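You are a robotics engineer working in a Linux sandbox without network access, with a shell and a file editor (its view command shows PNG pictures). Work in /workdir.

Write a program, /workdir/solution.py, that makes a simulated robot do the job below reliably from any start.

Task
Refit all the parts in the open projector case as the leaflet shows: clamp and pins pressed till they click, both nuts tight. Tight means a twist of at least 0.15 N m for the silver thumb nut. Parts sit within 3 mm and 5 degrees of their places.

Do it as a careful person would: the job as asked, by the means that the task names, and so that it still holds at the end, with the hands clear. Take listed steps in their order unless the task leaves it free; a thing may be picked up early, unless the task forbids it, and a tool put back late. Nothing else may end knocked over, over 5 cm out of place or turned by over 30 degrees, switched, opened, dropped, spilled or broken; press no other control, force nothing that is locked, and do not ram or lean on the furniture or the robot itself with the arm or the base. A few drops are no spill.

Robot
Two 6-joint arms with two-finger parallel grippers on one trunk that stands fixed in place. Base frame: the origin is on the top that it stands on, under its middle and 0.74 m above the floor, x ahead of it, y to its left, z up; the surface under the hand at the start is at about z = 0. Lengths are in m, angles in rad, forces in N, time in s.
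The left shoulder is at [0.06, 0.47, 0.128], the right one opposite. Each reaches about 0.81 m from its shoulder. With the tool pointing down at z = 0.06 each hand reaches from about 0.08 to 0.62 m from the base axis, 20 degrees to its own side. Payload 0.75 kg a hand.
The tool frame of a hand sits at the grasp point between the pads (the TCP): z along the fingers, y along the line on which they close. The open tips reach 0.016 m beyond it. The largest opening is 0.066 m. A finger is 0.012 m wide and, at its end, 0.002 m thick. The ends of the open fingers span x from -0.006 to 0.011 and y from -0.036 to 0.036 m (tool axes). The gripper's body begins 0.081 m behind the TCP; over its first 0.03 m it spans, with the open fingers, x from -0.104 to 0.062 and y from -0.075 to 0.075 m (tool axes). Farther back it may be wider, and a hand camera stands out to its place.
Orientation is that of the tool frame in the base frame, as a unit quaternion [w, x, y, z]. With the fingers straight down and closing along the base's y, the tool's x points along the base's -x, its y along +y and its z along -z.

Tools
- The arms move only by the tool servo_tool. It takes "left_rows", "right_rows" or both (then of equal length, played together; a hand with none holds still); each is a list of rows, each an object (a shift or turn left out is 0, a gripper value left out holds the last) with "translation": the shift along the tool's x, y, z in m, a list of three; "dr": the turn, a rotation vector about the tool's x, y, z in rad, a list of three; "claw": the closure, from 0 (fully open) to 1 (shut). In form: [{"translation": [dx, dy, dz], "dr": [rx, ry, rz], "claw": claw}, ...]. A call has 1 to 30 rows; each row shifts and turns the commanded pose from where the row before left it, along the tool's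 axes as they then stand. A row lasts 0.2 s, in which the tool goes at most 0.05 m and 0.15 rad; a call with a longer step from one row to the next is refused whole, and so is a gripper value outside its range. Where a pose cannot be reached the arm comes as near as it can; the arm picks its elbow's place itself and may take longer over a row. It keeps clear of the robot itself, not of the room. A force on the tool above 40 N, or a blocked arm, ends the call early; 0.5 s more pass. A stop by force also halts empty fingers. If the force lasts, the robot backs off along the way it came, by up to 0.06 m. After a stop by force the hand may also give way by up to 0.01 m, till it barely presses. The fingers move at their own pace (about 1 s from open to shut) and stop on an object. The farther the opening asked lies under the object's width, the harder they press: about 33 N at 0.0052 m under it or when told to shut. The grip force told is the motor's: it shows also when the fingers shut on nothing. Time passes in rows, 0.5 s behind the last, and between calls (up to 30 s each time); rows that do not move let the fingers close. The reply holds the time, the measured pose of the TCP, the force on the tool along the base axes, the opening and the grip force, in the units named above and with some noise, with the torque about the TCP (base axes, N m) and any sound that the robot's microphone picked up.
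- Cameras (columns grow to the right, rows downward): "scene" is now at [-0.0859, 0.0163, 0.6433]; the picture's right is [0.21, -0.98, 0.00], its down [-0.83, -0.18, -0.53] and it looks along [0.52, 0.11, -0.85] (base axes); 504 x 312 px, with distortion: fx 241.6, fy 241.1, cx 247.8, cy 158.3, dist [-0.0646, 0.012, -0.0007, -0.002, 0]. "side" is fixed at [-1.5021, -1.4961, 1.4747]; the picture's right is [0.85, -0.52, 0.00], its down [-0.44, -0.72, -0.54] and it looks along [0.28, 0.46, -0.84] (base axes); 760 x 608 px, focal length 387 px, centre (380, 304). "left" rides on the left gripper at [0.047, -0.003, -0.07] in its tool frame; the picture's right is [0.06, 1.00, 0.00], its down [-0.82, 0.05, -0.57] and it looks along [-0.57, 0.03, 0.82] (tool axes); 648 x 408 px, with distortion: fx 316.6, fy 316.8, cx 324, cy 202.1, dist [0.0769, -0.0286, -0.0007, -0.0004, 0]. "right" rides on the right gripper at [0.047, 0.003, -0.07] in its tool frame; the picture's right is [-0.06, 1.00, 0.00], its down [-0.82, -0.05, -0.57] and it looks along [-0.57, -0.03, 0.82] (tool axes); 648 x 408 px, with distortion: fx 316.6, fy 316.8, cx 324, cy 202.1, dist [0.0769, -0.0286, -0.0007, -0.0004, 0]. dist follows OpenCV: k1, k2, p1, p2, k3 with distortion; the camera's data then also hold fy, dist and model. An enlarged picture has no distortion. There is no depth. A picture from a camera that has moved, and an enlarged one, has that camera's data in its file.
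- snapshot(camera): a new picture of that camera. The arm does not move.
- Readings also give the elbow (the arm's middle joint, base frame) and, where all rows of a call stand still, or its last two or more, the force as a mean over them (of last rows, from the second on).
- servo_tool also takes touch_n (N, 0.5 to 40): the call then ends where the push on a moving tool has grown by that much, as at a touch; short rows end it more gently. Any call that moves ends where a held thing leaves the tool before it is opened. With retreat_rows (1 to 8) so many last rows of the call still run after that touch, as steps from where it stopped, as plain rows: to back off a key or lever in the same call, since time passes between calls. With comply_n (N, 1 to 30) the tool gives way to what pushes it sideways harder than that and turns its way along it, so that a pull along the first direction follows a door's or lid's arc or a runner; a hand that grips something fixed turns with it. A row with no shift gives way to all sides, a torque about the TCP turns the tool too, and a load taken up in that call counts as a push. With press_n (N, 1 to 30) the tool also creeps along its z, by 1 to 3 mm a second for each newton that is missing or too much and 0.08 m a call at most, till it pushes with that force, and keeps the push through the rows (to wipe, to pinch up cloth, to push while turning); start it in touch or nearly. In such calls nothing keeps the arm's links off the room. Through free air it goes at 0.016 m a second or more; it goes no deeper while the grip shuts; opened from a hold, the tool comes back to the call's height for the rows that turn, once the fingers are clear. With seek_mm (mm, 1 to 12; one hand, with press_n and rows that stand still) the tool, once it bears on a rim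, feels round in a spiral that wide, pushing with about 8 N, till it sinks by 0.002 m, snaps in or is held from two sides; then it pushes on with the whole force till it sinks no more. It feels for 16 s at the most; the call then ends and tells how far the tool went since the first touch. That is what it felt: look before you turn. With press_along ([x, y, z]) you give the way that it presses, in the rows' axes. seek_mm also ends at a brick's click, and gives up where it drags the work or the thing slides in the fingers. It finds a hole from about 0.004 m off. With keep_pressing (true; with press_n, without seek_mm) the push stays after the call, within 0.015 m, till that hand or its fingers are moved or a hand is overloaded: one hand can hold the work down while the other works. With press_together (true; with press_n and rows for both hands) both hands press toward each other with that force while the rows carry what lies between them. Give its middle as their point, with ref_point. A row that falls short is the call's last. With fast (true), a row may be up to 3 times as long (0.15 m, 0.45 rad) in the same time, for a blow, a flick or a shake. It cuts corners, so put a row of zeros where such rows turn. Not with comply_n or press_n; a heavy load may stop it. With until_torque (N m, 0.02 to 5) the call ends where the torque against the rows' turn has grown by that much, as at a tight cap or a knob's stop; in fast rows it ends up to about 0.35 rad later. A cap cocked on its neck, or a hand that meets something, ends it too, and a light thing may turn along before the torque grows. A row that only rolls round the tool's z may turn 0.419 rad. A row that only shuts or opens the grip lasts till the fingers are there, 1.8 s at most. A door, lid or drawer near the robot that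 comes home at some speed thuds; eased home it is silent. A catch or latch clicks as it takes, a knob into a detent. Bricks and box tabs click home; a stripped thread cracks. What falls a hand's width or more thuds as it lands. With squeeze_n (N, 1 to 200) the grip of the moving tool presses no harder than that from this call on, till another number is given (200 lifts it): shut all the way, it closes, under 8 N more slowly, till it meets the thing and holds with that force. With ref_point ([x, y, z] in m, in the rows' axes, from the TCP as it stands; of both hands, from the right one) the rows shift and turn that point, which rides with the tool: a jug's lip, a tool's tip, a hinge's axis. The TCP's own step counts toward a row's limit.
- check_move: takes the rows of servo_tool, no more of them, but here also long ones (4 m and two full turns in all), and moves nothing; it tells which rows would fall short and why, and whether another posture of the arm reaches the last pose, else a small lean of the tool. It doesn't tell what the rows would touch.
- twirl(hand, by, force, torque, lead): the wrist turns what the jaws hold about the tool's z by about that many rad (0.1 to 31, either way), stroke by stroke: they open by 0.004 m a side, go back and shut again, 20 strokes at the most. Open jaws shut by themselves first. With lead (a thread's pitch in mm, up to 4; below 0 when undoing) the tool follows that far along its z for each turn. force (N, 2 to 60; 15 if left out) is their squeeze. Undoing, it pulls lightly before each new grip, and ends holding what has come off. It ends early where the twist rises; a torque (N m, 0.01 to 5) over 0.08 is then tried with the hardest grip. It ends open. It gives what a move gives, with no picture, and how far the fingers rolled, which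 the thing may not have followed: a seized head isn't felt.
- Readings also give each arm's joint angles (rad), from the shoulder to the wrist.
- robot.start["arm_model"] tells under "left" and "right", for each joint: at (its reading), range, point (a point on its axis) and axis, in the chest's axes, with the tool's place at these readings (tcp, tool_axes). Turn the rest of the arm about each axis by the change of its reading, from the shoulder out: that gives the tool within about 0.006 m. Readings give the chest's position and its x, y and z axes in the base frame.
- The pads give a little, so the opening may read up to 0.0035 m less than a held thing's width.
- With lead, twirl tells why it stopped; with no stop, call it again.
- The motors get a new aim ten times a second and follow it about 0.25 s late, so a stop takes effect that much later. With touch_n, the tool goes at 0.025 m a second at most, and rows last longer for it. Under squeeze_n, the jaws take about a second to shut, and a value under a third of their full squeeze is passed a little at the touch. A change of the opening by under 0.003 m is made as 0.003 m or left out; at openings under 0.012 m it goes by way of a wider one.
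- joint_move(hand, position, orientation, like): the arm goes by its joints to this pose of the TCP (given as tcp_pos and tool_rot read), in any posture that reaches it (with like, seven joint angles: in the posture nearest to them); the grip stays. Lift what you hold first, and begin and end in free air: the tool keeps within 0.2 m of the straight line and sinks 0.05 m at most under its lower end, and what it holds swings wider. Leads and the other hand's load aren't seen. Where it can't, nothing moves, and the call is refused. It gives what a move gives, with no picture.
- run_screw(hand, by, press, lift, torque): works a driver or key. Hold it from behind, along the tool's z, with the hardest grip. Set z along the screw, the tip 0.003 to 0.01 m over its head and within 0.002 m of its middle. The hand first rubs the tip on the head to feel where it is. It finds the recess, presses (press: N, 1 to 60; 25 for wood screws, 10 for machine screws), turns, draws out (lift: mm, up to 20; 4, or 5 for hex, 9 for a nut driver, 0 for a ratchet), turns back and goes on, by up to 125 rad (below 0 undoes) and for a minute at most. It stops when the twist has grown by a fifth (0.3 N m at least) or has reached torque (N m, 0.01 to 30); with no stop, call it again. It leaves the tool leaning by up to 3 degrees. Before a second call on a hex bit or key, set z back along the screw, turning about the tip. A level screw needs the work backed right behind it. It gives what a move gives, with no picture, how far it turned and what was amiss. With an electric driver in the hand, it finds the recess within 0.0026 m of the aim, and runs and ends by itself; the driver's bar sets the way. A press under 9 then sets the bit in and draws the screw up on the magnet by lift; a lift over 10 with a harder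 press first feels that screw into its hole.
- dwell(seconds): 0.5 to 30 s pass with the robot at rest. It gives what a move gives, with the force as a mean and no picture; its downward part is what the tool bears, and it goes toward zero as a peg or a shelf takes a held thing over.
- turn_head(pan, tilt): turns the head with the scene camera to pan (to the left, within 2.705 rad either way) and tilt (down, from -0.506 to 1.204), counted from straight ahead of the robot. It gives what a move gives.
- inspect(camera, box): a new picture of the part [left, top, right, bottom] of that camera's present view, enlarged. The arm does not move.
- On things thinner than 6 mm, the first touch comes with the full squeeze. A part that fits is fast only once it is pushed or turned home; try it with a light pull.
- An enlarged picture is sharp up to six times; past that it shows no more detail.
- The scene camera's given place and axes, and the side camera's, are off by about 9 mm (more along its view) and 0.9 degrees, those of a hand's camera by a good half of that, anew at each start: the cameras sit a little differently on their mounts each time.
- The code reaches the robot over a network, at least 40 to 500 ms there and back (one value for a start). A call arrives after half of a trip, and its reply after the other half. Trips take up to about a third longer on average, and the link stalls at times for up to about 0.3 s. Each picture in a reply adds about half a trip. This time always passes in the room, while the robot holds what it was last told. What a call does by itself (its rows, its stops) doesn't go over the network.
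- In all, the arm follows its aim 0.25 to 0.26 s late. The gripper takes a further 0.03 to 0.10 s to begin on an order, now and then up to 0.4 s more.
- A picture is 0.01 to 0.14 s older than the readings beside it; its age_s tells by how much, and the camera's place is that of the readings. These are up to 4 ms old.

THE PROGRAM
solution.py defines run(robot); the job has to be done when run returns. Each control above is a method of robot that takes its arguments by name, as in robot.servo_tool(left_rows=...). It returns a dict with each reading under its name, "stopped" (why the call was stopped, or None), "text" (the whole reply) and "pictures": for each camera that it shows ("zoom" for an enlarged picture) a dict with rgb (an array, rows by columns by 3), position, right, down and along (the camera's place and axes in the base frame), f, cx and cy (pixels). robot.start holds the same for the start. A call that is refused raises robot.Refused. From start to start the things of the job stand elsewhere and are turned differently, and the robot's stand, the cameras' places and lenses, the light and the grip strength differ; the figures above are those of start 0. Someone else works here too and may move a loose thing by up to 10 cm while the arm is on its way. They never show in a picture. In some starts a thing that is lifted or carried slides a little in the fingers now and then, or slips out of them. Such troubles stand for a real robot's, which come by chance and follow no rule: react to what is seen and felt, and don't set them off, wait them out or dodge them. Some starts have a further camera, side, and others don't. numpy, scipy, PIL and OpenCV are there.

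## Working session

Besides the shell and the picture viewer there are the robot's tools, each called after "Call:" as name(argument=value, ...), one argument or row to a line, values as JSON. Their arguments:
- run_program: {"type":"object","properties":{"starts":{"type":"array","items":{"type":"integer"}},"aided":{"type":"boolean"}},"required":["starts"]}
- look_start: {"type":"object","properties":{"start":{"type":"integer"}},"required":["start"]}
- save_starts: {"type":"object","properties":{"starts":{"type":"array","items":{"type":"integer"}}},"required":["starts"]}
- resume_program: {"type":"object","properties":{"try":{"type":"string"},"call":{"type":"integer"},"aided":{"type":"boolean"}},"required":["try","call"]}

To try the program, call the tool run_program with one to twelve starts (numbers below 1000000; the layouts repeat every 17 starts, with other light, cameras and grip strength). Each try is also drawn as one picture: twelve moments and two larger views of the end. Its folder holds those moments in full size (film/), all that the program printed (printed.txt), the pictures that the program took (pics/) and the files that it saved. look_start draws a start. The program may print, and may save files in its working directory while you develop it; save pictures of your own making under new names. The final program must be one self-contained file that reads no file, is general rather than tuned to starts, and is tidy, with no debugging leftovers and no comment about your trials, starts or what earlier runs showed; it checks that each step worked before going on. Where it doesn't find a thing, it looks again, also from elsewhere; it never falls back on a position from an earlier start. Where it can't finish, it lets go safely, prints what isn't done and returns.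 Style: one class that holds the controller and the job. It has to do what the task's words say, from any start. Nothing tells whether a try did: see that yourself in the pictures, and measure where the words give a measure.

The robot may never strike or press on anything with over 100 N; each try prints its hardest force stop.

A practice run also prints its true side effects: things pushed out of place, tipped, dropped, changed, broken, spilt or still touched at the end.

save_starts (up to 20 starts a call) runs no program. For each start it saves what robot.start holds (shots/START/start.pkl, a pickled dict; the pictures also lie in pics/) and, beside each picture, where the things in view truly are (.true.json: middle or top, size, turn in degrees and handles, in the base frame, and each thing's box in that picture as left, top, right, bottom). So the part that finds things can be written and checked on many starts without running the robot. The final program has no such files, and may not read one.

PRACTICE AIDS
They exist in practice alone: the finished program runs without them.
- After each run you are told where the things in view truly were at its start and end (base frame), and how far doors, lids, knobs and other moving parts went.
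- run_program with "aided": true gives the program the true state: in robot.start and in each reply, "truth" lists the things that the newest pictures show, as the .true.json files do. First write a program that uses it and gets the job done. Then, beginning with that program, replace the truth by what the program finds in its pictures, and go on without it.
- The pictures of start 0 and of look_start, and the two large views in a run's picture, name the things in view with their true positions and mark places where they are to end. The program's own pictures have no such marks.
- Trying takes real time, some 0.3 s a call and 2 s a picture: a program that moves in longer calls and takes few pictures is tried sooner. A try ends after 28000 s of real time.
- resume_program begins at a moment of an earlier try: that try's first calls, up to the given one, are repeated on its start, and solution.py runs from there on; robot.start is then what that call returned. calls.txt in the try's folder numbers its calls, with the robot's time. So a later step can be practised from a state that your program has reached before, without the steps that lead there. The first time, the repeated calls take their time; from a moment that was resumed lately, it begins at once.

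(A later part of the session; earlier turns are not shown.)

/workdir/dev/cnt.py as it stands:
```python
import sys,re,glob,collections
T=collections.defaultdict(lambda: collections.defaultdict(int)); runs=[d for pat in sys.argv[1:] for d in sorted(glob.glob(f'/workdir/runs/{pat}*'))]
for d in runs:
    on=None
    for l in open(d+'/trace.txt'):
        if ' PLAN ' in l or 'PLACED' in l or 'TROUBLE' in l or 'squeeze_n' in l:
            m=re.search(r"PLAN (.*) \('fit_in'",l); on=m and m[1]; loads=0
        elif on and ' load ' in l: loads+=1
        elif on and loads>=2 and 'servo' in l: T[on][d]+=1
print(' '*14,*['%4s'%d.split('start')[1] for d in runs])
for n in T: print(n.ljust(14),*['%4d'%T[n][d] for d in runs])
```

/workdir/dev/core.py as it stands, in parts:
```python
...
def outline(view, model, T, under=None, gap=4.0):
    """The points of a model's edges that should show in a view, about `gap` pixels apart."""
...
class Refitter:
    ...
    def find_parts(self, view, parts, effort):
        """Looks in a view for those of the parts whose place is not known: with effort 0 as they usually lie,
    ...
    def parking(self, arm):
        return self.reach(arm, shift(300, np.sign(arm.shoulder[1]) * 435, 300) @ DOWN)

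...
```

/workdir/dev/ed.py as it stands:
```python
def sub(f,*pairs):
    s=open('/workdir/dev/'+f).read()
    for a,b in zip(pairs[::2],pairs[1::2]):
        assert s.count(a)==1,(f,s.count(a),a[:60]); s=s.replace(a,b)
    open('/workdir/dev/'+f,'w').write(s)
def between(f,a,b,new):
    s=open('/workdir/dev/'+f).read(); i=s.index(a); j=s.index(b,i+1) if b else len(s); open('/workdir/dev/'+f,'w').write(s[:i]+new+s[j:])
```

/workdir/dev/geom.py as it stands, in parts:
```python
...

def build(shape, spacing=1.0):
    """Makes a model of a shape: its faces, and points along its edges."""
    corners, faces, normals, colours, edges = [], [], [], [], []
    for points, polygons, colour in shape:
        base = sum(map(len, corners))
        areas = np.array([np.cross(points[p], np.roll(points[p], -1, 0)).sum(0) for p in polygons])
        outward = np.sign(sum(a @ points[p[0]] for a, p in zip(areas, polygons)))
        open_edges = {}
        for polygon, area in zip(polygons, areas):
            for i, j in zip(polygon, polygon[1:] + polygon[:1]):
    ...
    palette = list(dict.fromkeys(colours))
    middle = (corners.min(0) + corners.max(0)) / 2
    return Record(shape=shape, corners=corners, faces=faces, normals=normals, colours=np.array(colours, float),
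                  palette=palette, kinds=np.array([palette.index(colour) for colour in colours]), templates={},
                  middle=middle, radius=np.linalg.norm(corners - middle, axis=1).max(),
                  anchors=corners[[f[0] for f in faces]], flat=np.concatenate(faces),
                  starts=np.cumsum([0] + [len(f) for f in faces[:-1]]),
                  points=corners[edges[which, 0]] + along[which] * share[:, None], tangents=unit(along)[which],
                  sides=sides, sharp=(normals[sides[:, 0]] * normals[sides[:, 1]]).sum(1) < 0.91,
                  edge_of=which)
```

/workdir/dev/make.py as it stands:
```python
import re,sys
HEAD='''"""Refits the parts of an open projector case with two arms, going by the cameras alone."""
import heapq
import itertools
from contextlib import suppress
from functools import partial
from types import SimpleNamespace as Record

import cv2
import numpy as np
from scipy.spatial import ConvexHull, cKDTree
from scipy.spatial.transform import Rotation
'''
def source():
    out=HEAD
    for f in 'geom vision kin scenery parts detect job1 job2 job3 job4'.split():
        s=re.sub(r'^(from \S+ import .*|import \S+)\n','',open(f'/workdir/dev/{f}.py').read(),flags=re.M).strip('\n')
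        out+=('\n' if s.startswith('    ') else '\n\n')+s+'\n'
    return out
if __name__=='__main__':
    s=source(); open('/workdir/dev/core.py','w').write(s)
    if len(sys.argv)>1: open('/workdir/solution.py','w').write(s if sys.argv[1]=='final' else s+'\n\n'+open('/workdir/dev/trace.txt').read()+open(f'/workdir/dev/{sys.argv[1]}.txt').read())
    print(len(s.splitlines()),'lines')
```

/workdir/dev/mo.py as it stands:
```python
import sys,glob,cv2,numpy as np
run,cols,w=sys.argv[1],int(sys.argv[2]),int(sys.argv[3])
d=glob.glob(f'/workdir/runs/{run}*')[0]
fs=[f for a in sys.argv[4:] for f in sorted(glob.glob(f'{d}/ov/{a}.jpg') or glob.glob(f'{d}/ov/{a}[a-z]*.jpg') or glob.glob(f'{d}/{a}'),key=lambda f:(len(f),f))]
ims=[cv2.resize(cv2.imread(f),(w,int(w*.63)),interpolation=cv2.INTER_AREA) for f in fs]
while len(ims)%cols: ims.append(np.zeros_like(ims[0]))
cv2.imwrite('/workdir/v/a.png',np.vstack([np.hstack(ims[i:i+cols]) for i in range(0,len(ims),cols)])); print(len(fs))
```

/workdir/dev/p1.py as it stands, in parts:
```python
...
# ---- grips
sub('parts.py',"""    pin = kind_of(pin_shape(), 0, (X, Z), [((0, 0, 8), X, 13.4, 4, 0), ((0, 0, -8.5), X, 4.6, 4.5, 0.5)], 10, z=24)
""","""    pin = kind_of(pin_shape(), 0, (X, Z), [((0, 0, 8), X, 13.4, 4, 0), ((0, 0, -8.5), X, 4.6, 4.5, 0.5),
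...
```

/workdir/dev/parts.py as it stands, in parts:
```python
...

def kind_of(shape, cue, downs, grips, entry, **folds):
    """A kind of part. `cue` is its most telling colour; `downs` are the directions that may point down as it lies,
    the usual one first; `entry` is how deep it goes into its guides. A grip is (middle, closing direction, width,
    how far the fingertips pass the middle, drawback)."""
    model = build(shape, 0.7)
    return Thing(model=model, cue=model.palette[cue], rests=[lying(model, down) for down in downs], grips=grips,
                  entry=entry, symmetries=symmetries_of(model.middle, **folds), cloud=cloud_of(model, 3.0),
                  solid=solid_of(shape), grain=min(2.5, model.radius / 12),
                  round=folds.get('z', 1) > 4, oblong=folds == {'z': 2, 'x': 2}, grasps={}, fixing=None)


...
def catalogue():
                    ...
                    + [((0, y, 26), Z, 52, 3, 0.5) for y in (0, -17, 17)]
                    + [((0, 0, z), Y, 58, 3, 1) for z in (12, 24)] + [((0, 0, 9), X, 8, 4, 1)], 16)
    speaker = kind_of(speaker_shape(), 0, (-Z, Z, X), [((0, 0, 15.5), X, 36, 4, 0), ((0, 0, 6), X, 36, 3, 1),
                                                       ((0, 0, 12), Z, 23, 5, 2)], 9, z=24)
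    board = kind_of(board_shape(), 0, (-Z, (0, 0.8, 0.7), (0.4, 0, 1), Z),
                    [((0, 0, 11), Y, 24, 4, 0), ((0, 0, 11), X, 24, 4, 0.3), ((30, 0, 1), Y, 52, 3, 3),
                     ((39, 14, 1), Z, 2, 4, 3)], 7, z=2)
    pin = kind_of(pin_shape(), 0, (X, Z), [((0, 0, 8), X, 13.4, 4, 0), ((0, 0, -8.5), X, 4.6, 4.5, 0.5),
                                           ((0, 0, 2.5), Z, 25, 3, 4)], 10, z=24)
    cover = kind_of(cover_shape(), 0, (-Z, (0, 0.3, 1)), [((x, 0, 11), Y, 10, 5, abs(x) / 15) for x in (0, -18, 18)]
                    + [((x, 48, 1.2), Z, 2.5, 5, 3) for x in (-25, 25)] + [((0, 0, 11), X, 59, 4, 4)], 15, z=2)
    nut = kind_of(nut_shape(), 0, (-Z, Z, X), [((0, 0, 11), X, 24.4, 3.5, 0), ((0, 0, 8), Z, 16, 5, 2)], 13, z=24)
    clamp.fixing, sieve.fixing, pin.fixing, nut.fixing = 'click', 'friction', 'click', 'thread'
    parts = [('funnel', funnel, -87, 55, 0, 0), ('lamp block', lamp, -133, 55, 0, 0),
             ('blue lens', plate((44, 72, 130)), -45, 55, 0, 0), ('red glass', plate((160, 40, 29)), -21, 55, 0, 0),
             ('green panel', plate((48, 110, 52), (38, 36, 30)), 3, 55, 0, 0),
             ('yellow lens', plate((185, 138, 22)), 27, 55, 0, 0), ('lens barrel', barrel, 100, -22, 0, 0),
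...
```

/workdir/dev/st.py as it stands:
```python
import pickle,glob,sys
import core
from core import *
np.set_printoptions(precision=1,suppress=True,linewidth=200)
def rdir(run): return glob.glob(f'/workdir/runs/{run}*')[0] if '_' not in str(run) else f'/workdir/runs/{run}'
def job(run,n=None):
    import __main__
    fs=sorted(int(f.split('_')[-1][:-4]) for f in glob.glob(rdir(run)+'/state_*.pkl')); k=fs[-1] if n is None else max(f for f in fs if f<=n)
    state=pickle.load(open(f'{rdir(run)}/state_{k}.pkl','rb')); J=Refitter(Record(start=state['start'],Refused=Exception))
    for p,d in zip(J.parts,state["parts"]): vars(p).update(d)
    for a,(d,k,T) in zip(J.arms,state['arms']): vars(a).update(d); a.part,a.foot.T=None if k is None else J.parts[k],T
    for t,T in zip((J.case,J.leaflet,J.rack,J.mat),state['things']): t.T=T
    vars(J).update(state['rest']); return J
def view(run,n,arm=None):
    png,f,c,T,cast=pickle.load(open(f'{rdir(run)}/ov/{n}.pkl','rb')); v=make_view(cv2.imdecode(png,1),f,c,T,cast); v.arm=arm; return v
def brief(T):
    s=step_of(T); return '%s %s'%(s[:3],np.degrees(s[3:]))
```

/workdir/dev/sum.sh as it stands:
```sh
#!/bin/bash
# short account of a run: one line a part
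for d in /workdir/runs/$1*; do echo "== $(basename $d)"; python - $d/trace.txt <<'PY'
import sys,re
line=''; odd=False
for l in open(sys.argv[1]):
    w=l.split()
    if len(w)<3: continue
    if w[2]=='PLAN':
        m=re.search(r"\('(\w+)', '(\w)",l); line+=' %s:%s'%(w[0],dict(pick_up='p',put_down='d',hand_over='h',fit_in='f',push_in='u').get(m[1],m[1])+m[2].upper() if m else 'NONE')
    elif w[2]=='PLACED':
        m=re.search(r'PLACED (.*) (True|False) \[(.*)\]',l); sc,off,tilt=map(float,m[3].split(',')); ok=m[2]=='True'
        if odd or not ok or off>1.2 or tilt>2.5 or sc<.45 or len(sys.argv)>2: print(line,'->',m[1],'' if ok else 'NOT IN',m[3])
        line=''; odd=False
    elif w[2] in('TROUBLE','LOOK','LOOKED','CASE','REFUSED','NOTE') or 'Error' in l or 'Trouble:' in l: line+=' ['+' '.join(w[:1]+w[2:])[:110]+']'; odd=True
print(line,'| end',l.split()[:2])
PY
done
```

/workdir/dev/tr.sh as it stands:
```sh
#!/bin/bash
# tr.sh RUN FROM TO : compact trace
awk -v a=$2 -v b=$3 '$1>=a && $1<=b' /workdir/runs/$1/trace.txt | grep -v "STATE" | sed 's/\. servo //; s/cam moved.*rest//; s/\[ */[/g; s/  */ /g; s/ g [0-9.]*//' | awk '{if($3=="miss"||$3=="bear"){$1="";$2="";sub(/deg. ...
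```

```bash
cd /workdir/dev; export OMP_NUM_THREADS=1 OPENBLAS_NUM_THREADS=1; cat > /tmp/e.py <<'E'
from ed import *
sub('geom.py','''def build(shape, spacing=1.0):
    """Makes a model of a shape: its faces, and points along its edges."""''','''def build(shape, spacing=1.0, crease=24.5):
    """Makes a model of a shape: its faces, and points along its edges. Only edges that bend by over `crease` degrees
    show within its outline."""''',
'''sides=sides, sharp=(normals[sides[:, 0]] * normals[sides[:, 1]]).sum(1) < 0.91,
                  edge_of=which)''','''sides=sides, edge_of=which,
                  sharp=(normals[sides[:, 0]] * normals[sides[:, 1]]).sum(1) < np.cos(np.radians(crease)))''')
sub('parts.py','def kind_of(shape, cue, downs, grips, entry, **folds):','def kind_of(shape, cue, downs, grips, entry, crease=24.5, **folds):',
'model = build(shape, 0.7)','model = build(shape, 0.7, crease)','''((0, 0, 2.5), Z, 25, 3, 4)], 10, z=24)''','''((0, 0, 2.5), Z, 25, 3, 4)], 10, crease=60, z=24)''')
E
PYTHONPATH=. python /tmp/e.py; python make.py e1; cat detect.py; head -30 t40.py; ls /workdir/runs/005* | head; ls /workdir/runs | head -40 | tr '\n' ' '
```

```text
2495 lines
from vision import *
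from parts import *


def turned_rests(model, rests, symmetries=(np.eye(4),), step=6.0):
    """Poses of rest in all headings that look different, so close that the model's ends move by `step` mm."""
    poses = []
    for rest in rests:
        span = 360 / sum(abs(rest[2, :3] @ S[:3, :3] @ rest[2, :3] - 1) < 1e-3 for S in symmetries)
        count = int(np.ceil(np.radians(span) * max(model.radius, 25) / step)) if span > 20 else 1
        poses += [turn('z', span * k / count) @ rest for k in range(count)]
    return poses


def leaning(model, rest, axis, degrees):
    T = turn(axis, degrees) @ rest
    return shift(0, 0, -apply(T, model.corners)[:, 2].min()) @ T


def judge(view, model, T, covariance, under, reaches=(8, 5, 3)):
    """Fits a model to a view, and rates how surely it is there (0 to 1)."""
    found = fit([view], model, T, covariance, reaches, [under], rough=0.2 if view.arm else 0)
    match, found.share = colour_match(view, model, found.T, under)
    found.quality = found.score * match * min(1.0, 0.4 + found.share) * min(1.0, found.count / 30)
    return found


def upright_spread(T, mm, degrees, middle=(0, 0, 0)):
    """The covariance, in the frame T, for deviations along the base's axes and about the point `middle` of T."""
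    A = adjoint(inverse(T) @ shift(*apply(T, middle)))
    return A @ spread(mm, degrees) @ A.T


def best_fits(view, model, tries, under, count, mm, degrees):
    """Judges the first few tries that differ from each other."""
    chosen = []
    for _, T in tries:
        apart = [np.linalg.norm(apply(T, model.middle) - apply(other, model.middle)) for other in chosen]
        near = [other for other, d in zip(chosen, apart) if d < 0.6 * model.radius]
        if len(near) < 4 and all(angle(T, other) > 20 or np.abs(T - other)[:3, 3].max() > 12 for other in near):
            chosen.append(T)
            if len(chosen) == count:
                break
    found = [judge(view, model, T, upright_spread(T, mm, degrees, model.middle), under, (12, 8, 5, 3)) for T in chosen]
    return sorted(found, key=lambda f: -f.quality)


def spots_of(view, wanted, colour, reach):
    """Pixels that cover the patches of a colour in the wanted part of a view (a mask a quarter its size)."""
    wanted = wanted & (colour_map(view, colour, 4) > 110)
    wanted = cv2.morphologyEx(wanted.astype(np.uint8), cv2.MORPH_OPEN, np.ones((2, 2)))
    return spots_in(view, wanted, reach // 4) * 4


def ground_of(view):
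    """The points of the table behind every fourth pixel."""
    return on_level(view, np.indices((view.size[::-1] + 3) // 4).transpose(1, 2, 0)[..., ::-1] * 4.0, 0)


def unexplained(view, drawn):
    """Which of every fourth pixel shows neither the table nor what is drawn there."""
    colours = drawn.colours[drawn.face[::4, ::4]]
    known = colour_map(view, WOOD, 4) > 100
    known |= np.isnan(colours[..., 0]) & (drawn.face[::4, ::4] > 0)
    for colour in map(tuple, np.unique(drawn.colours[~np.isnan(drawn.colours[:, 0])], axis=0)):
        rough = colour in (DARK, PAPER)
        here = cv2.dilate((colours == colour).all(2).astype(np.uint8), np.ones((3 + 4 * rough,) * 2)) > 0
        here &= (colour_map(view, colour, 4) > 90) | rough
        if colour in (SLATE, GREY) and here.any():
            level = view.light[::4, ::4, 1]
            here &= level > np.median(level[here]) - 0.25
        known |= here
    return ~known


def silhouette(view, model, T):
    """Which of every fourth pixel of a view a model takes up."""
    small = Record(f=view.f / 4, centre=view.centre / 4, size=(view.size + 3) // 4, T=view.T)
    return render(small, [(model, T)]).face > 0


def find_board(view, model, height, wanted, under, facing=180, doubt=0):
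    """The best fits of a large thing that stands level on the table, turned by `facing` degrees at the most.
    The camera's height may be off by about `doubt`."""
    rests = [T for T in turned_rests(model, [shift(0, 0, height)], step=11) if angle(T, np.eye(4)) <= facing]
    tries = [search(view, model, rests, spot[None], 64, 5)[0] for spot in spots_of(view, wanted, model.palette[0], 64)]
    chosen, fits = [], []
    for _, T in sorted(tries, key=lambda t: -t[0]):
        if len(chosen) < 12 and all(np.linalg.norm((T - other)[:3, 3]) > 60 for other in chosen):
            chosen.append(T)
    for T, flip in itertools.product(chosen, (0, 180) if facing == 180 else (0,)):
        rests = [shift(0, 0, up) @ T @ turn('z', flip + a) for a in range(-4, 5) for up in {-doubt, 0, doubt}]
        guess = search(view, model, rests, pixels(view, apply(T, [model.middle])), 20)[:1]
        fits += best_fits(view, model, guess, under, 1, (8, 8, 1 + doubt / 3), (0.8, 0.8, 1.5))
    return sorted(fits, key=lambda f: -f.quality)


def walls_in(view):
    """The table's far edges, ahead and to the left, as (outward normal, distance): walls may stand there."""
    ground, wood, walls = ground_of(view).reshape(-1, 3), colour_map(view, WOOD, 4).ravel() > 128, []
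    points = thinned(ground[wood & (np.linalg.norm(ground, axis=1) < 1400)], 6)
    for heading in (0, 90):
        edges = []
        for degrees in np.arange(heading - 8, heading + 8.1, 0.5):
            normal = turn('z', degrees)[:3, 0]
            counts = np.histogram(points @ normal, np.arange(500, 1101, 3))[0]
            drop = np.convolve(counts, np.r_[-np.ones(5), np.ones(5)], 'valid')
            beyond = np.cumsum(counts[::-1])[::-1][5:len(drop) + 5]
            k = (drop - 0.3 * beyond).argmax()
            edges.append(((drop - 0.3 * beyond)[k], normal, 515.0 + 3 * k))
        walls.append(max(edges, key=lambda edge: edge[0])[1:])
    return walls
import json,glob,numpy as np,collections,pickle
D=collections.defaultdict(list); 
for s in range(17):
    things={}
    for f in glob.glob(f'../shots/{s}/pics/*.true.json'):
        j=json.load(open(f)); j=j if isinstance(j,list) else j.get('things',j)
        for t in j: things[t['name']]=t
    st=pickle.load(open(f'../shots/{s}/start.pkl','rb'))
    sh=[np.array(st['arm_model'][h]['point'][1])+st['chest position'] for h in('left','right')]
    for n,t in things.items():
        p=np.array(t.get('centre',[0,0,0]))
        D[n].append((min(np.linalg.norm((p-x)[:2]) for x in sh)*1000,p[0]*1000,p[1]*1000,s))
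    if s<2: print(sh)
for n,v in D.items():
    v=np.array(v)
    if len(v)<=8 or len(v)!=17 or 1 and n not in list(D)[:15]: print(n[:22].ljust(22),len(v),'r %.0f..%.0f x %.0f..%.0f y %.0f..%.0f'%(v[:,0].min(),v[:,0].max(),v[:,1].min(),v[:,1].max(),v[:,2].min(),v[:,2].max()),np.sort(v[:,0])[-3:].round())
calls.txt
film
film.png
log.pkl
pics
printed.txt
solution.py
002_start6 003_start6 004_start6 005_start6 006_start6 007_start6 008_start6 009_start0 009_start1 009_start2 009_start3 009_start4 009_start5 009_start6 009_start7 009_start8 010_start0 010_start10 010_start9 011_start0 012_start0 013_start0 014_start0 015_start0 016_start0 017_start0 018_start0 019_start0 020_start11 020_start12 020_start13 020_start14 020_start15 020_start16 021_start15 022_start15 023_start1 023_start2 023_start3 023_start4 
```

```bash
cd /workdir/dev; export OMP_NUM_THREADS=1 OPENBLAS_NUM_THREADS=1; cat > t65.py <<'E'
from st import *
import os
for d in sorted(glob.glob('/workdir/runs/02[68]_*')+glob.glob('/workdir/runs/031_*'))[int(sys.argv[1])::2]:
    run=d.split('/')[-1]; J=job(run,min(int(f.split('_')[-1][:-4]) for f in glob.glob(d+'/state_*.pkl')))
    ns=sorted(int(os.path.basename(f)[:-4]) for f in glob.glob(d+'/ov/*.pkl')); v=view(run,ns[0]); v.T=J.scene
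    for a in J.arms: a.q=J.parking(a); a.gap=66
    pins=J.parts[15:17]; old=[(p.T,getattr(p,'quality',0)) for p in pins]
    for p in pins: p.T=None
    for e in (0,1): J.find_parts(v,pins,e)
    out=run
    for T,q in old:
        if T is None: out+=' | old None'; continue
        c=[p for p in pins if p.T is not None and np.linalg.norm(p.T[:3,3]-T[:3,3])<30]
        out+=' | q %.2f '%q+(' MISSED' if not c else '-> %.2f d %.1f a %.0f'%(c[0].quality,np.linalg.norm(c[0].T[:3,3]-T[:3,3]),np.degrees(np.arccos(min(1,c[0].T[:3,2]@T[:3,2])))))
    print(out,v.size,flush=True)
E
python t65.py 0 > /tmp/a.txt & python t65.py 1; wait; cat /tmp/a.txt
```

```text
026_start3 | q 0.56 -> 0.66 d 0.2 a 0 | q 0.50 -> 0.61 d 0.1 a 0 [1999 1241]
026_start6 | q 0.57 -> 0.67 d 0.1 a 0 | q 0.47 -> 0.52 d 0.6 a 1 [2013 1250]
026_start8 | q 0.61 -> 0.68 d 0.0 a 0 | q 0.57 -> 0.70 d 0.2 a 0 [2009 1247]
028_start2 | q 0.59 -> 0.58 d 0.0 a 1 | q 0.52 -> 0.53 d 1.1 a 5 [1982 1230]
028_start8 | q 0.60 -> 0.68 d 0.1 a 0 | q 0.37 -> 0.75 d 2.4 a 10 [2009 1247]
031_start12 | q 0.58 -> 0.48 d 0.7 a 5 | q 0.45 -> 0.41 d 5.7 a 1 [2014 1250]
031_start16 | q 0.58 -> 0.65 d 0.5 a 1 | q 0.55 -> 0.64 d 0.3 a 1 [2001 1242]
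026_start2 | q 0.57 -> 0.60 d 0.1 a 1 | q 0.51 -> 0.53 d 1.2 a 4 [1982 1230]
026_start5 | q 0.57 -> 0.64 d 1.3 a 4 | q 0.54 -> 0.58 d 0.3 a 0 [2010 1248]
026_start7 | q 0.61 -> 0.69 d 0.1 a 0 | q 0.51 -> 0.56 d 0.3 a 1 [2004 1244]
028_start10 | q 0.60 -> 0.68 d 0.1 a 0 | q 0.54 -> 0.62 d 0.1 a 0 [1990 1236]
028_start5 | q 0.57 -> 0.64 d 1.3 a 4 | q 0.54 -> 0.58 d 0.3 a 0 [2010 1248]
028_start9 | q 0.60 -> 0.67 d 0.2 a 0 | q 0.50 -> 0.63 d 0.2 a 1 [1987 1234]
031_start14 | q 0.55 -> 0.60 d 0.1 a 1 | q 0.50 -> 0.61 d 1.9 a 3 [2013 1250]
031_start9 | q 0.57 -> 0.64 d 1.2 a 1 | q 0.54 -> 0.65 d 0.2 a 1 [1987 1234]
```

```bash
cd /workdir/dev; grep -E "look (lens barrel|first speaker|first nut)" /workdir/runs/031_start9/trace.txt | cut -c1-100 | head -12; python mo.py 031_start9 3 560 $(grep -E "look (lens barrel|first speaker|first nut)" /workdir/runs/031_start9/trace.txt | awk '{print $1"look"}' | head -9)
```

```text
392 510 look lens barrel True 0.80 [-0.4  2.3  0.2] [ 0.1  0.2 -0.2]
396 514 look lens barrel True 0.78 [ 0.2 -0.1  0.2] [-0.  -0.1 -0.1]
725 983 look first speaker True 0.74 [2.8 1.2 3.4] [ 0.6 -0.1  0.3]
727 985 look first speaker True 0.71 [-0.2 -0.1 -0. ] [ 0.4  0.  -0.1]
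749 1012 look first speaker True 0.69 [-0.9  0.9 -0.4] [-0.2  0.   0. ]
756 1028 look first speaker True 0.65 [-0.   0.1  0.3] [-0.6 -0.1  1.3]
758 1030 look first speaker True 0.67 [-0.2 -0.1 -0.1] [-0.1  0.   0.6]
1101 1530 look first nut True 0.72 [-0.2 -0.   0.2] [ 0.  -0.1  0.6]
1106 1534 look first nut True 0.68 [ 0.3 -0.4 -0. ] [0.  0.  0.6]
1140 1566 look first nut True 0.68 [ 0.2 -0.5  2.8] [-0.1 -0.4  0.1]
1149 1582 look first nut True 0.69 [-0.   0.2  2.2] [-0.3 -0.   0. ]
1159 1598 look first nut True 0.67 [0.1 0.  1.4] [ 0.1  0.1 -0.1]
9
```

View /workdir/v/a.png

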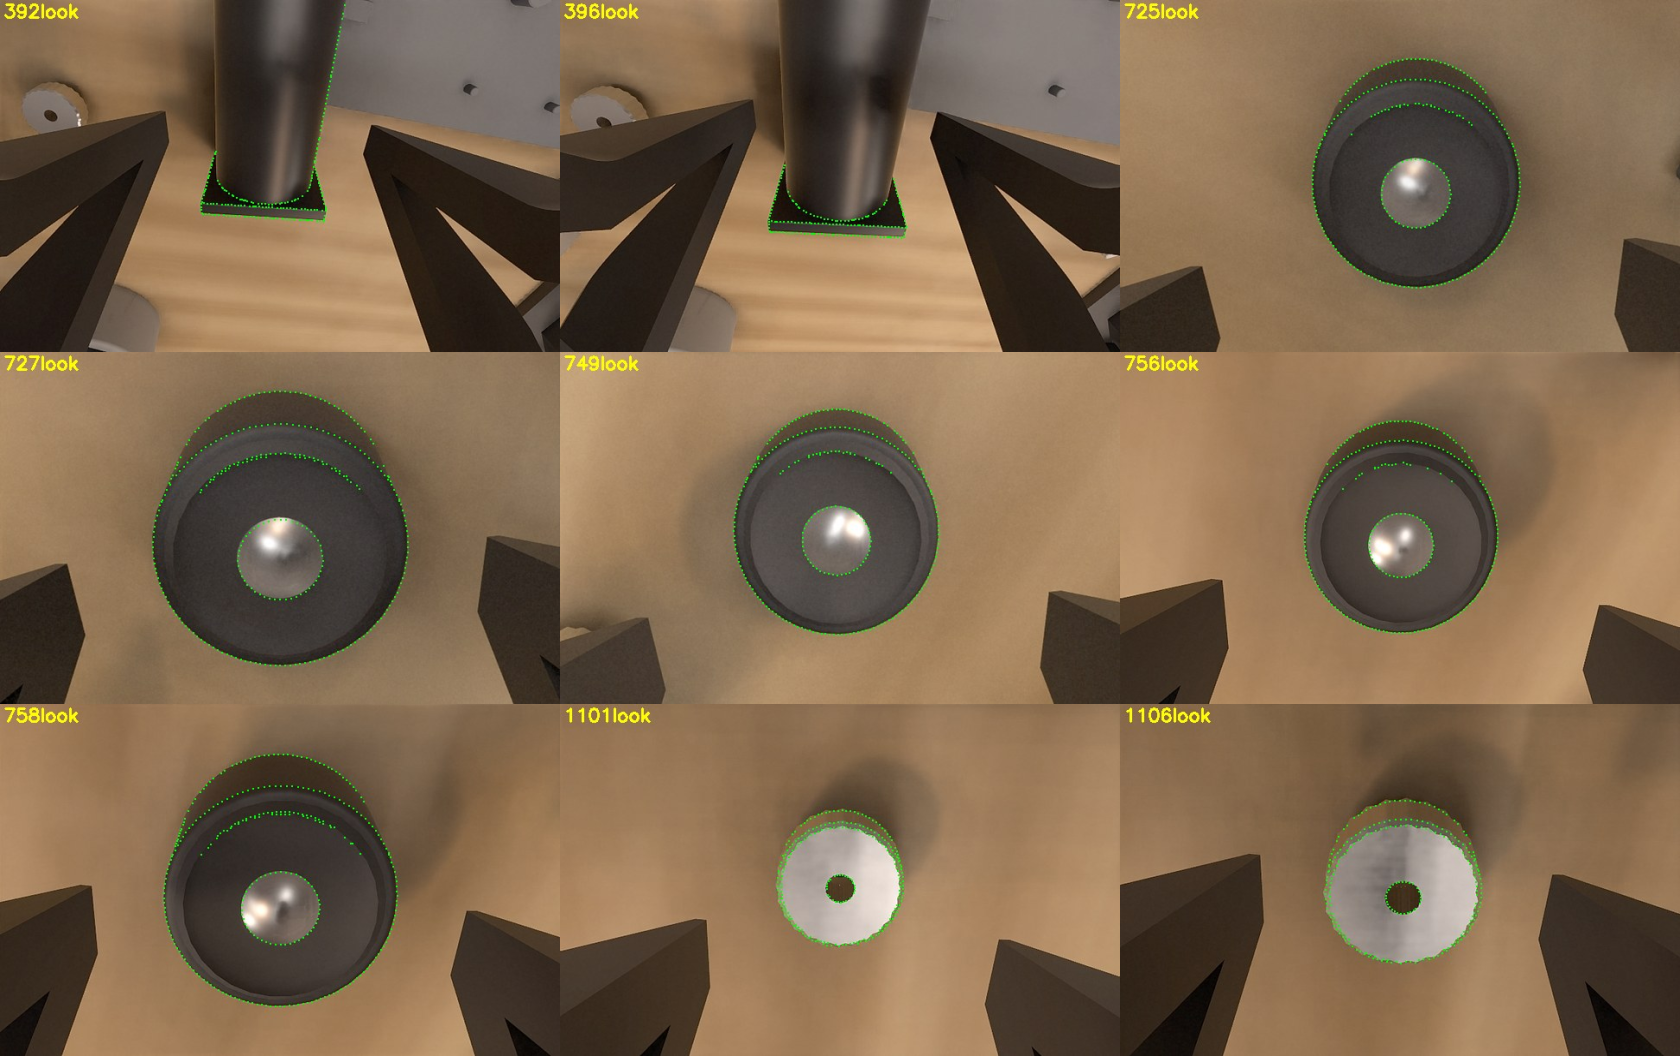

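```bash
cd /workdir/dev; export OMP_NUM_THREADS=1 OPENBLAS_NUM_THREADS=1; cp vision.py /tmp/vision_bak.py; cat > /tmp/e.py <<'E'
from ed import *
between('vision.py',"    close = [(np.abs(depth) < slack)","    contrast = drawn.tone",'''    close = [(np.abs(depth) < 4 * slack) & (drawn.owner[face] == 0) for face, depth in zip(faces, depths)]
    clear = [depth > -slack for depth in depths]
    seen = np.any([(own[k] | (close[k] & ~model.sharp[index])) & (own[1 - k] | clear[1 - k]) for k in (0, 1)], axis=0)
''')
E
cat ed.py; PYTHONPATH=. python /tmp/e.py; diff /tmp/vision_bak.py vision.py; python make.py; python t65.py 0 > /tmp/a.txt & python t65.py 1; wait; cat /tmp/a.txt; sed -i "s/^models=.*/models={'sil':pin_model(old,.5)}/" t64.py; python t64.py
```

```text
def sub(f,*pairs):
    s=open('/workdir/dev/'+f).read()
    for a,b in zip(pairs[::2],pairs[1::2]):
        assert s.count(a)==1,(f,s.count(a),a[:60]); s=s.replace(a,b)
    open('/workdir/dev/'+f,'w').write(s)
def between(f,a,b,new):
    s=open('/workdir/dev/'+f).read(); i=s.index(a); j=s.index(b,i+1) if b else len(s); open('/workdir/dev/'+f,'w').write(s[:i]+new+s[j:])
148,150c148,150
<     close = [(np.abs(depth) < slack) & (drawn.owner[face] == 0) for face, depth in zip(faces, depths)]
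<     seen = (own[0] | own[1] | ((close[0] | close[1]) & ~model.sharp[index]))
<     seen &= (own[0] | (depths[0] > -slack)) & (own[1] | (depths[1] > -slack))
---
>     close = [(np.abs(depth) < 4 * slack) & (drawn.owner[face] == 0) for face, depth in zip(faces, depths)]
>     clear = [depth > -slack for depth in depths]
>     seen = np.any([(own[k] | (close[k] & ~model.sharp[index])) & (own[1 - k] | clear[1 - k]) for k in (0, 1)], axis=0)
2495 lines
026_start3 | q 0.56 -> 0.65 d 0.2 a 0 | q 0.50 -> 0.62 d 0.1 a 0 [1999 1241]
026_start6 | q 0.57 -> 0.66 d 0.2 a 1 | q 0.47 -> 0.53 d 0.7 a 1 [2013 1250]
026_start8 | q 0.61 -> 0.66 d 0.1 a 1 | q 0.57 -> 0.70 d 0.1 a 1 [2009 1247]
028_start2 | q 0.59 -> 0.60 d 0.1 a 1 | q 0.52 -> 0.49 d 0.4 a 10 [1982 1230]
028_start8 | q 0.60 -> 0.68 d 0.0 a 0 | q 0.37 -> 0.74 d 2.4 a 10 [2009 1247]
031_start12 | q 0.58 -> 0.58 d 0.1 a 2 | q 0.45 -> 0.58 d 1.7 a 1 [2014 1250]
031_start16 | q 0.58 -> 0.64 d 0.5 a 1 | q 0.55 -> 0.65 d 0.3 a 1 [2001 1242]
026_start2 | q 0.57 -> 0.58 d 0.2 a 1 | q 0.51 -> 0.50 d 1.2 a 1 [1982 1230]
026_start5 | q 0.57 -> 0.61 d 1.1 a 5 | q 0.54 -> 0.59 d 0.4 a 0 [2010 1248]
026_start7 | q 0.61 -> 0.70 d 0.1 a 0 | q 0.51 -> 0.58 d 0.3 a 1 [2004 1244]
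028_start10 | q 0.60 -> 0.68 d 0.1 a 0 | q 0.54 -> 0.61 d 0.2 a 1 [1990 1236]
028_start5 | q 0.57 -> 0.61 d 1.1 a 5 | q 0.54 -> 0.59 d 0.4 a 0 [2010 1248]
028_start9 | q 0.60 -> 0.65 d 0.2 a 0 | q 0.50 -> 0.64 d 0.3 a 2 [1987 1234]
031_start14 | q 0.55 -> 0.60 d 0.0 a 1 | q 0.50 -> 0.61 d 1.9 a 3 [2013 1250]
031_start9 | q 0.57 -> 0.63 d 1.2 a 2 | q 0.54 -> 0.65 d 0.1 a 0 [1987 1234]
026_start3   1051 ax [  0.2   0.  -57.3] | sil 0.67 x -1.3 z  0.8 a -0.8
026_start3   1137 ax [ -0.2  -0.  -57.3] | sil 0.65 x -0.9 z  0.7 a -0.7
026_start5   1176 ax [ -0.1   0.  -57.3] | sil 0.67 x -0.0 z  0.8 a -0.4
026_start5   1241 ax [  0.1   0.  -57.3] | sil 0.67 x -0.3 z  0.6 a -0.5
026_start6   1102 ax [ -0.5  -0.  -57.3] | sil 0.62 x -0.3 z -0.2 a  0.7
026_start6   1173 ax [ -0.    0.  -57.3] | sil 0.65 x -1.0 z  0.5 a -0.5
028_start10   963 ax [ -0.7   0.  -57.3] | sil 0.72 x -0.2 z  2.4 a -0.9
028_start10  1034 ax [ -0.1   0.  -57.3] | sil 0.65 x -0.5 z -0.2 a  2.0
028_start2   1123 ax [ -0.1  -0.  -57.3] | sil 0.64 x -0.4 z  0.6 a -0.5
028_start2   1222 ax [ -0.2   0.  -57.3] | sil 0.66 x -0.4 z  0.6 a -0.6
028_start5    830 ax [ -0.1   0.  -57.3] | sil 0.69 x -0.7 z  0.8 a  0.1
028_start5    893 ax [  0.   -0.  -57.3] | sil 0.72 x -1.2 z  1.2 a  1.3
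031_start12  1113 ax [ -0.6   0.  -57.3] | sil 0.60 x -0.1 z -0.1 a  0.6
031_start12  1184 ax [-11.1   0.  -56.2] | sil 0.66 x -1.7 z -0.0 a  0.7
031_start14  1032 ax [  0.    0.  -57.3] | sil 0.60 x -0.8 z  0.3 a -0.4
031_start14  1125 ax [ -0.2  -0.  -57.3] | sil 0.64 x -1.2 z  0.4 a -0.3
031_start14  1299 ax [ -0.4  -0.  -57.3] | sil 0.66 x -0.6 z -0.1 a  0.0
031_start16   923 ax [ -0.1   0.  -57.3] | sil 0.71 x -0.4 z  0.5 a -0.3
031_start16   987 ax [ -0.3   0.  -57.3] | sil 0.67 x -0.6 z -0.1 a -0.3
031_start9    942 ax [  0.1   0.  -57.3] | sil 0.71 x -0.8 z  1.0 a -0.5
031_start9   1007 ax [  0.2  -0.  -57.3] | sil 0.73 x -0.9 z  0.5 a -0.4
032_start7   1153 ax [ -0.2  -0.  -57.3] | sil 0.71 x -1.0 z  0.5 a -0.6
032_start7   1223 ax [  0.1  -0.  -57.3] | sil 0.73 x -0.6 z  0.3 a -0.1
```

```bash
cd /workdir/dev; python make.py e1
```

```text
2495 lines
```

Call:
run_program(
  starts=[17,18,20,21],
  aided=true,
)

```text
start 17: the program ran to its end; ended at 1949 s after 1439 calls; force stops 0; side effects: none; picture: runs/033_start17/film.png
truly, at the start (base frame, m): open projector case middle [0.368, 0.125, 0.038], turned -91.0 degrees; blue fresnel lens middle [0.211, 0.395, 0.034], turned -89.0 degrees; red heat glass middle [0.21, 0.483, 0.034], turned -89.0 degrees; green picture panel middle [0.212, 0.351, 0.034], turned -89.0 degrees; yellow fresnel lens middle [0.211, 0.439, 0.034], turned -89.0 degrees; orange folding mirror middle [0.297, 0.397, 0.034], turned -89.0 degrees; white air filter middle [0.296, 0.485, 0.033], turned -89.0 degrees; cooling fan middle [0.166, 0.225, 0.025], turned 71.0 degrees; brown power board middle [0.43, 0.424, 0.01], turned 64.0 degrees; finned lamp block middle [0.427, 0.512, 0.025], turned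 147.0 degrees; light funnel middle [0.385, 0.368, 0.024], turned 173.0 degrees; lens barrel middle [0.341, -0.267, 0.027], turned -19.0 degrees; optics cover middle [0.431, -0.121, 0.01], turned -98.0 degrees; green main board middle [0.148, -0.073, 0.009], turned 121.0 degrees; round speaker middle [0.528, 0.094, 0.012], turned -126.0 degrees; round speaker middle [0.545, -0.273, 0.012], turned 105.0 degrees
truly, at the end (base frame, m): open projector case middle [0.366, 0.127, 0.038], turned -90.0 degrees; green picture panel middle [0.421, 0.124, 0.034], turned 90.0 degrees; orange folding mirror middle [0.421, 0.027, 0.034], turned -45.0 degrees; white air filter middle [0.347, 0.272, 0.033], turned -90.0 degrees; cooling fan middle [0.347, 0.239, 0.033], turned 90.0 degrees; brown power board middle [0.271, 0.132, 0.034], turned -180.0 degrees; finned lamp block middle [0.42, 0.26, 0.033], turned -90.0 degrees; light funnel middle [0.421, 0.215, 0.032], turned -90.0 degrees; lens barrel middle [0.294, 0.027, 0.035], turned -90.0 degrees; optics cover middle [0.42, 0.137, 0.07], turned -90.0 degrees; green main board middle [0.32, 0.131, 0.037], turned 90.0 degrees; round speaker middle [0.281, 0.204, 0.02], turned -142.0 degrees; round speaker middle [0.28, 0.257, 0.02], turned -36.0 degrees; white lens clamp middle [0.291, 0.027, 0.039], turned 90.0 degrees; silver thumb nut middle [0.468, 0.136, 0.072], turned 91.0 degrees; silver thumb nut middle [0.374, 0.136, 0.072], turned -179.0 degrees
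All parts are fitted.

start 18: the program ran to its end; ended at 2077 s after 1486 calls; force stops 0; side effects: none; picture: runs/033_start18/film.png
truly, at the start (base frame, m): open projector case middle [0.35, 0.27, 0.038], turned -90.0 degrees; blue fresnel lens middle [0.239, 0.548, 0.034], turned -102.0 degrees; red heat glass middle [0.257, 0.634, 0.034], turned -102.0 degrees; green picture panel middle [0.23, 0.505, 0.034], turned -102.0 degrees; yellow fresnel lens middle [0.248, 0.591, 0.034], turned -102.0 degrees; orange folding mirror middle [0.323, 0.531, 0.034], turned -102.0 degrees; white air filter middle [0.341, 0.617, 0.033], turned -102.0 degrees; cooling fan middle [0.06, 0.33, 0.025], turned -39.0 degrees; brown power board middle [0.559, 0.593, 0.01], turned 165.0 degrees; finned lamp block middle [0.515, 0.462, 0.025], turned 33.0 degrees; light funnel middle [0.455, 0.565, 0.024], turned 168.0 degrees; lens barrel middle [0.064, 0.147, 0.024], turned -179.0 degrees; optics cover middle [0.448, 0.006, 0.01], turned -88.0 degrees; green main board middle [0.405, -0.11, 0.009], turned -90.0 degrees; round speaker middle [0.585, -0.101, 0.012], turned 61.0 degrees; round speaker middle [0.379, -0.21, 0.012], turned -20.0 degrees
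truly, at the end (base frame, m): open projector case middle [0.349, 0.271, 0.038], turned -90.0 degrees; blue fresnel lens middle [0.404, 0.316, 0.034], turned -90.0 degrees; red heat glass middle [0.404, 0.292, 0.034], turned -90.0 degrees; green picture panel middle [0.405, 0.268, 0.034], turned -90.0 degrees; yellow fresnel lens middle [0.405, 0.244, 0.034], turned -90.0 degrees; orange folding mirror middle [0.405, 0.171, 0.034], turned -45.0 degrees; white air filter middle [0.331, 0.416, 0.033], turned -90.0 degrees; cooling fan middle [0.331, 0.382, 0.033], turned 90.0 degrees; brown power board middle [0.255, 0.276, 0.034], turned -179.0 degrees; finned lamp block middle [0.404, 0.404, 0.033], turned -90.0 degrees; light funnel middle [0.404, 0.358, 0.032], turned -90.0 degrees; lens barrel middle [0.278, 0.17, 0.035], turned -90.0 degrees; optics cover middle [0.404, 0.28, 0.07], turned 90.0 degrees; green main board middle [0.303, 0.275, 0.037], turned 90.0 degrees; round speaker middle [0.265, 0.348, 0.02], turned -106.0 degrees; round speaker middle [0.264, 0.401, 0.02], turned 94.0 degrees
All parts are fitted.

start 20: the program ran to its end; ended at 2147 s after 1451 calls; force stops 0; side effects: none; picture: runs/033_start20/film.png
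truly, at the start (base frame, m): open projector case middle [0.26, 0.134, 0.038], turned -177.0 degrees; blue fresnel lens middle [0.228, 0.421, 0.034], turned -94.0 degrees; red heat glass middle [0.234, 0.509, 0.034], turned -94.0 degrees; green picture panel middle [0.225, 0.377, 0.034], turned -94.0 degrees; yellow fresnel lens middle [0.231, 0.465, 0.034], turned -94.0 degrees; orange folding mirror middle [0.314, 0.416, 0.034], turned -94.0 degrees; white air filter middle [0.32, 0.504, 0.033], turned -94.0 degrees; cooling fan middle [0.52, 0.307, 0.025], turned -54.0 degrees; brown power board middle [0.333, 0.282, 0.01], turned -179.0 degrees; finned lamp block middle [0.508, 0.164, 0.025], turned 44.0 degrees; light funnel middle [0.483, 0.452, 0.024], turned -109.0 degrees; lens barrel middle [0.282, -0.37, 0.024], turned -25.0 degrees; optics cover middle [0.444, -0.231, 0.01], turned 170.0 degrees; green main board middle [0.611, -0.21, 0.009], turned -67.0 degrees; round speaker middle [0.472, -0.074, 0.012], turned -171.0 degrees; round speaker middle [0.392, -0.358, 0.012], turned 9.0 degrees
truly, at the end (base frame, m): open projector case middle [0.259, 0.133, 0.038], turned -178.0 degrees; blue fresnel lens middle [0.306, 0.08, 0.034], turned -178.0 degrees; red heat glass middle [0.283, 0.079, 0.034], turned 2.0 degrees; green picture panel middle [0.258, 0.078, 0.034], turned -177.0 degrees; yellow fresnel lens middle [0.234, 0.076, 0.034], turned -177.0 degrees; orange folding mirror middle [0.161, 0.074, 0.034], turned -132.0 degrees; white air filter middle [0.403, 0.157, 0.033], turned -177.0 degrees; cooling fan middle [0.37, 0.155, 0.033], turned -178.0 degrees; brown power board middle [0.261, 0.226, 0.034], turned 92.0 degrees; finned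 lamp block middle [0.395, 0.083, 0.033], turned -177.0 degrees; light funnel middle [0.349, 0.081, 0.032], turned -178.0 degrees; lens barrel middle [0.156, 0.2, 0.035], turned -177.0 degrees; optics cover middle [0.271, 0.079, 0.07], turned 2.0 degrees; green main board middle [0.263, 0.179, 0.037], turned 2.0 degrees; round speaker middle [0.334, 0.221, 0.02], turned -13.0 degrees; round speaker middle [0.387, 0.223, 0.02], turned -17.0 degrees
All parts are fitted.

start 21: the program ran to its end; ended at 2402 s after 1460 calls; force stops 0; side effects: none; picture: runs/033_start21/film.png
truly, at the start (base frame, m): open projector case middle [0.373, 0.17, 0.038], turned -95.0 degrees; blue fresnel lens middle [0.244, 0.46, 0.034], turned -83.0 degrees; red heat glass middle [0.233, 0.548, 0.034], turned -83.0 degrees; green picture panel middle [0.249, 0.417, 0.034], turned -83.0 degrees; yellow fresnel lens middle [0.238, 0.504, 0.034], turned -83.0 degrees; orange folding mirror middle [0.329, 0.471, 0.034], turned -83.0 degrees; white air filter middle [0.319, 0.558, 0.033], turned -83.0 degrees; cooling fan middle [0.125, 0.111, 0.025], turned 7.0 degrees; brown power board middle [0.05, 0.316, 0.01], turned 97.0 degrees; finned lamp block middle [0.598, 0.489, 0.025], turned -12.0 degrees; light funnel middle [0.447, 0.416, 0.024], turned 176.0 degrees; lens barrel middle [0.278, -0.068, 0.035], turned -90.0 degrees; optics cover middle [0.564, -0.156, 0.01], turned 72.0 degrees; green main board middle [0.426, -0.204, 0.009], turned 130.0 degrees; round speaker middle [0.081, -0.209, 0.012], turned -135.0 degrees; round speaker middle [0.696, -0.143, 0.012], turned 127.0 degrees
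truly, at the end (base frame, m): open projector case middle [0.372, 0.171, 0.038], turned -94.0 degrees; blue fresnel lens middle [0.43, 0.212, 0.034], turned -94.0 degrees; red heat glass middle [0.428, 0.188, 0.034], turned 86.0 degrees; green picture panel middle [0.427, 0.164, 0.034], turned -94.0 degrees; yellow fresnel lens middle [0.425, 0.14, 0.034], turned -94.0 degrees; orange folding mirror middle [0.419, 0.067, 0.034], turned -49.0 degrees; white air filter middle [0.365, 0.317, 0.033], turned 85.0 degrees; cooling fan middle [0.363, 0.284, 0.033], turned 85.0 degrees; brown power board middle [0.279, 0.184, 0.034], turned 176.0 degrees; finned lamp block middle [0.438, 0.3, 0.033], turned -94.0 degrees; light funnel middle [0.434, 0.254, 0.032], turned -95.0 degrees; lens barrel middle [0.293, 0.078, 0.035], turned -94.0 degrees; optics cover middle [0.429, 0.176, 0.07], turned 86.0 degrees; green main board middle [0.327, 0.18, 0.037], turned -95.0 degrees; round speaker middle [0.298, 0.308, 0.02], turned 68.0 degrees; round speaker middle [0.294, 0.255, 0.02], turned -116.0 degrees
All parts are fitted.
```

```bash
cd /workdir/dev; ./sum.sh 033 | cut -c1-1500; python cnt.py 033
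```

```text
== 033_start17
 224:pL 242:fL -> red glass  0.67, 1.51, 3.03
 1008:pR [1021 TROUBLE the right arm was stopped: stopped in row 7 (right hand): the held thing left the tool; the comma] [1023 LOOK ROUND, missing ['cover']] [1042 LOOKED ROUND, missing []] 1043:pR [1055 TROUBLE the right arm was stopped: stopped in row 5 (right hand): the held thing left the tool; the comma] [1057 LOOK ROUND, missing ['cover']] [1076 LOOKED ROUND, missing []] 1077:pR 1093:fR -> cover  0.76, 0.46, 0.45
 [1269 CASE MOVED [-0.6 -0.7 0. ] [0. 0. 0.2]] 1269:pR 1286:dR 1297:pL 1314:fL -> second nut  1, 0, 0
 | end ['1439', '1949']
== 033_start18
 131:pL [142 TROUBLE the left arm was stopped: stopped in row 6 (left hand): the held thing left the tool; the commande] [144 LOOK ROUND, missing ['lamp block']] [163 LOOKED ROUND, missing []] 164:pL 178:fL -> lamp block  0.81, 0.33, 0.12
 249:pL 263:fL 269:fL [290 TROUBLE the left arm was stopped: stopped in row 2 (left hand): the held thing left the tool; the commande] [292 LOOK ROUND, missing ['red glass']] [311 LOOKED ROUND, missing []] 312:pL 326:fL -> red glass  0.6, 0.14, 0.55
 | end ['1486', '2077']
== 033_start20
 656:pL 671:dL [681 LOOK ROUND, missing ['power board']] [700 LOOKED ROUND, missing []] 701:pR 716:hL 742:fL -> power board  0.66, 0.47, 0.32
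 | end ['1451', '2147']
== 033_start21
 618:pL [631 TROUBLE the fingers did not get the filter] [633 LOOK ROUND, missing ['filter']] [652 LOOKED ROUND, missing []] 653:pL 667:fL -> filter  1, 0, 0
 | end ['1460', '2402']
                 17   18   20   21
funnel           10    9   13   10
lamp block       16   12   16   10
blue lens        14   17   16   12
red glass        19   25   18   54
green panel      25   19   19   45
yellow lens      15   17   21   16
lens barrel      14   16   30   15
mirror           13   13   20   15
clamp            15   15   15   18
fan              15   15   13   15
filter           22   25   24   28
power board      12   12   14   23
first speaker    13   13    9   11
second speaker   10   10   10   11
main board        9    9   11   10
first pin        14   24   14   15
second pin       21   18   14   15
cover            17   14   13   20
first nut        81   86   90   82
second nut      100   74  101   95
```

```bash
cd /workdir/dev; ./tr.sh 033_start17 1008 1022 120 | grep -v " miss"; ./tr.sh 033_start17 1043 1056 120 | grep -v " miss" | tail -8; ./tr.sh 033_start17 1077 1093 120 | grep -v " miss" | tail -9; echo; ./tr.sh 033_start21 618 632 120 | grep -v " miss"
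```

```text
1008  PLAN cover ('pick_up', 'right', 'cost 4.3', 'tilt 45', 'gap', 25.0) 2s
1009  . joint l [323.1 90.8 90. ] F [0.2 -0.3 0.8] gap 20.7
1010  l 17 [294.9 438. 299. ] F [5.6 -0.9 2.4] gap 20.7
1011  r 1 [292.3 -435.4 305.3] F [3. 0.1 1.9] gap 25.0
1012  . joint r [292.3 -435.4 305.3] F [3.1 -0.1 2.6] gap 25.0
1013  r 20 [422. -166. 52.9] F [1.1 -0.3 2.1] Mz 0.12 gap 25.0
1014  look cover True 0.76 [0.3 0.6 0.5] [-0.2 0.1 0.4]
1016  look cover True 0.78 [0.3 -0.2 0. ] [-0. -0.1 0.1]
1019  r 1 [429.6 -128.4 18.9] F [-4.5 -3. 1.6] gap 10.9
1020  r 2 [429.8 -128.3 18.9] F [-3.6 -2.8 2.2] gap 10.9
1021  r 7 [430. -127.6 74.3] F [-1.4 -0.9 0.1] gap 0.0 stopped in row 7 (right hand): the held thing left the tool; the 
1021  TROUBLE the right arm was stopped: stopped in row 7 (right hand): the held thing left the tool; the commanded pose
1022  l 1 [293.4 438.8 298.7] F [2.3 -0.9 2.3] gap 20.7

1047  look cover True 0.75 [0.8 0.3 1. ] [-0.3 -0. 0.3]
1050  look cover True 0.76 [-0.5 0.2 -0.4] [0. 0. 0.2]
1053  r 1 [427.4 -131.2 18.7] F [-4.3 -3. 3. ] Mz 0.09 gap 10.9
1054  r 2 [427.5 -131.1 18.7] F [-4.2 -2.4 2.2] Mz 0.10 gap 10.9
1055  r 7 [429. -130.6 67.9] F [-0.5 -0.2 0.7] gap 0.0 stopped in row 5 (right hand): the held thing left the tool; the 
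1055  TROUBLE the right arm was stopped: stopped in row 5 (right hand): the held thing left the tool; the commanded pose
1056  l 1 [293.1 438.9 298.2] F [-0.1 0.1 -0.8] gap 20.7

1079  . joint r [293.4 -436.6 304.5] F [2.6 -0.6 1.9] gap 25.0
1080  r 20 [421.4 -171.5 53.8] F [1. -0.1 2.3] Mz 0.14 gap 25.0
1081  look cover True 0.76 [0.2 0.5 0.6] [-0.3 0.1 0.4]
1085  look cover True 0.78 [0.2 -0.1 0.1] [0. 0. -0.1]
1088  r 1 [427.9 -131.1 18.4] F [-4.2 -3.5 2.2] gap 10.9
1089  r 2 [428. -131. 18.4] F [-4.3 -4. 3.4] Mz 0.09 gap 10.9
1092  load 0.77 [-0.7 -0.1 0.5] [0.1 0.2 0.1]
1093  PLAN cover ('fit_in', 'right', 'cost 4.2', 'tilt 45', 'gap', 17.0) 0s



618  PLAN filter ('pick_up', 'left', 'cost 1.7', 'tilt 23', 'gap', 23.0) 3s
619  . joint l [387.2 279.2 106. ] F [1.3 -0.1 1. ] gap 21.7
620  l 14 [379.5 0.5 111.8] F [-2.6 2.3 0.5] gap 21.7
621  look filter True 0.34 [-2.4 3.2 3.1] [2.8 2.2 0.1]
623  look filter True 0.36 [0.3 -0.6 -0.4] [-1.5 1.8 0. ]
628  l 1 [402. -3.4 68.3] F [0. -1.9 0.5] gap 0.0
629  l 2 [401.8 -3.2 68. ] F [0.3 -0.8 2. ] gap 0.0
630  l 1 [401.7 -2.7 67.5] F [-2.4 4.6 1. ] gap 22.9
631  TROUBLE the fingers did not get the filter
632  l 1 [379.3 -6.8 116.6] F [1.6 -2.4 -3.6] gap 22.9
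```

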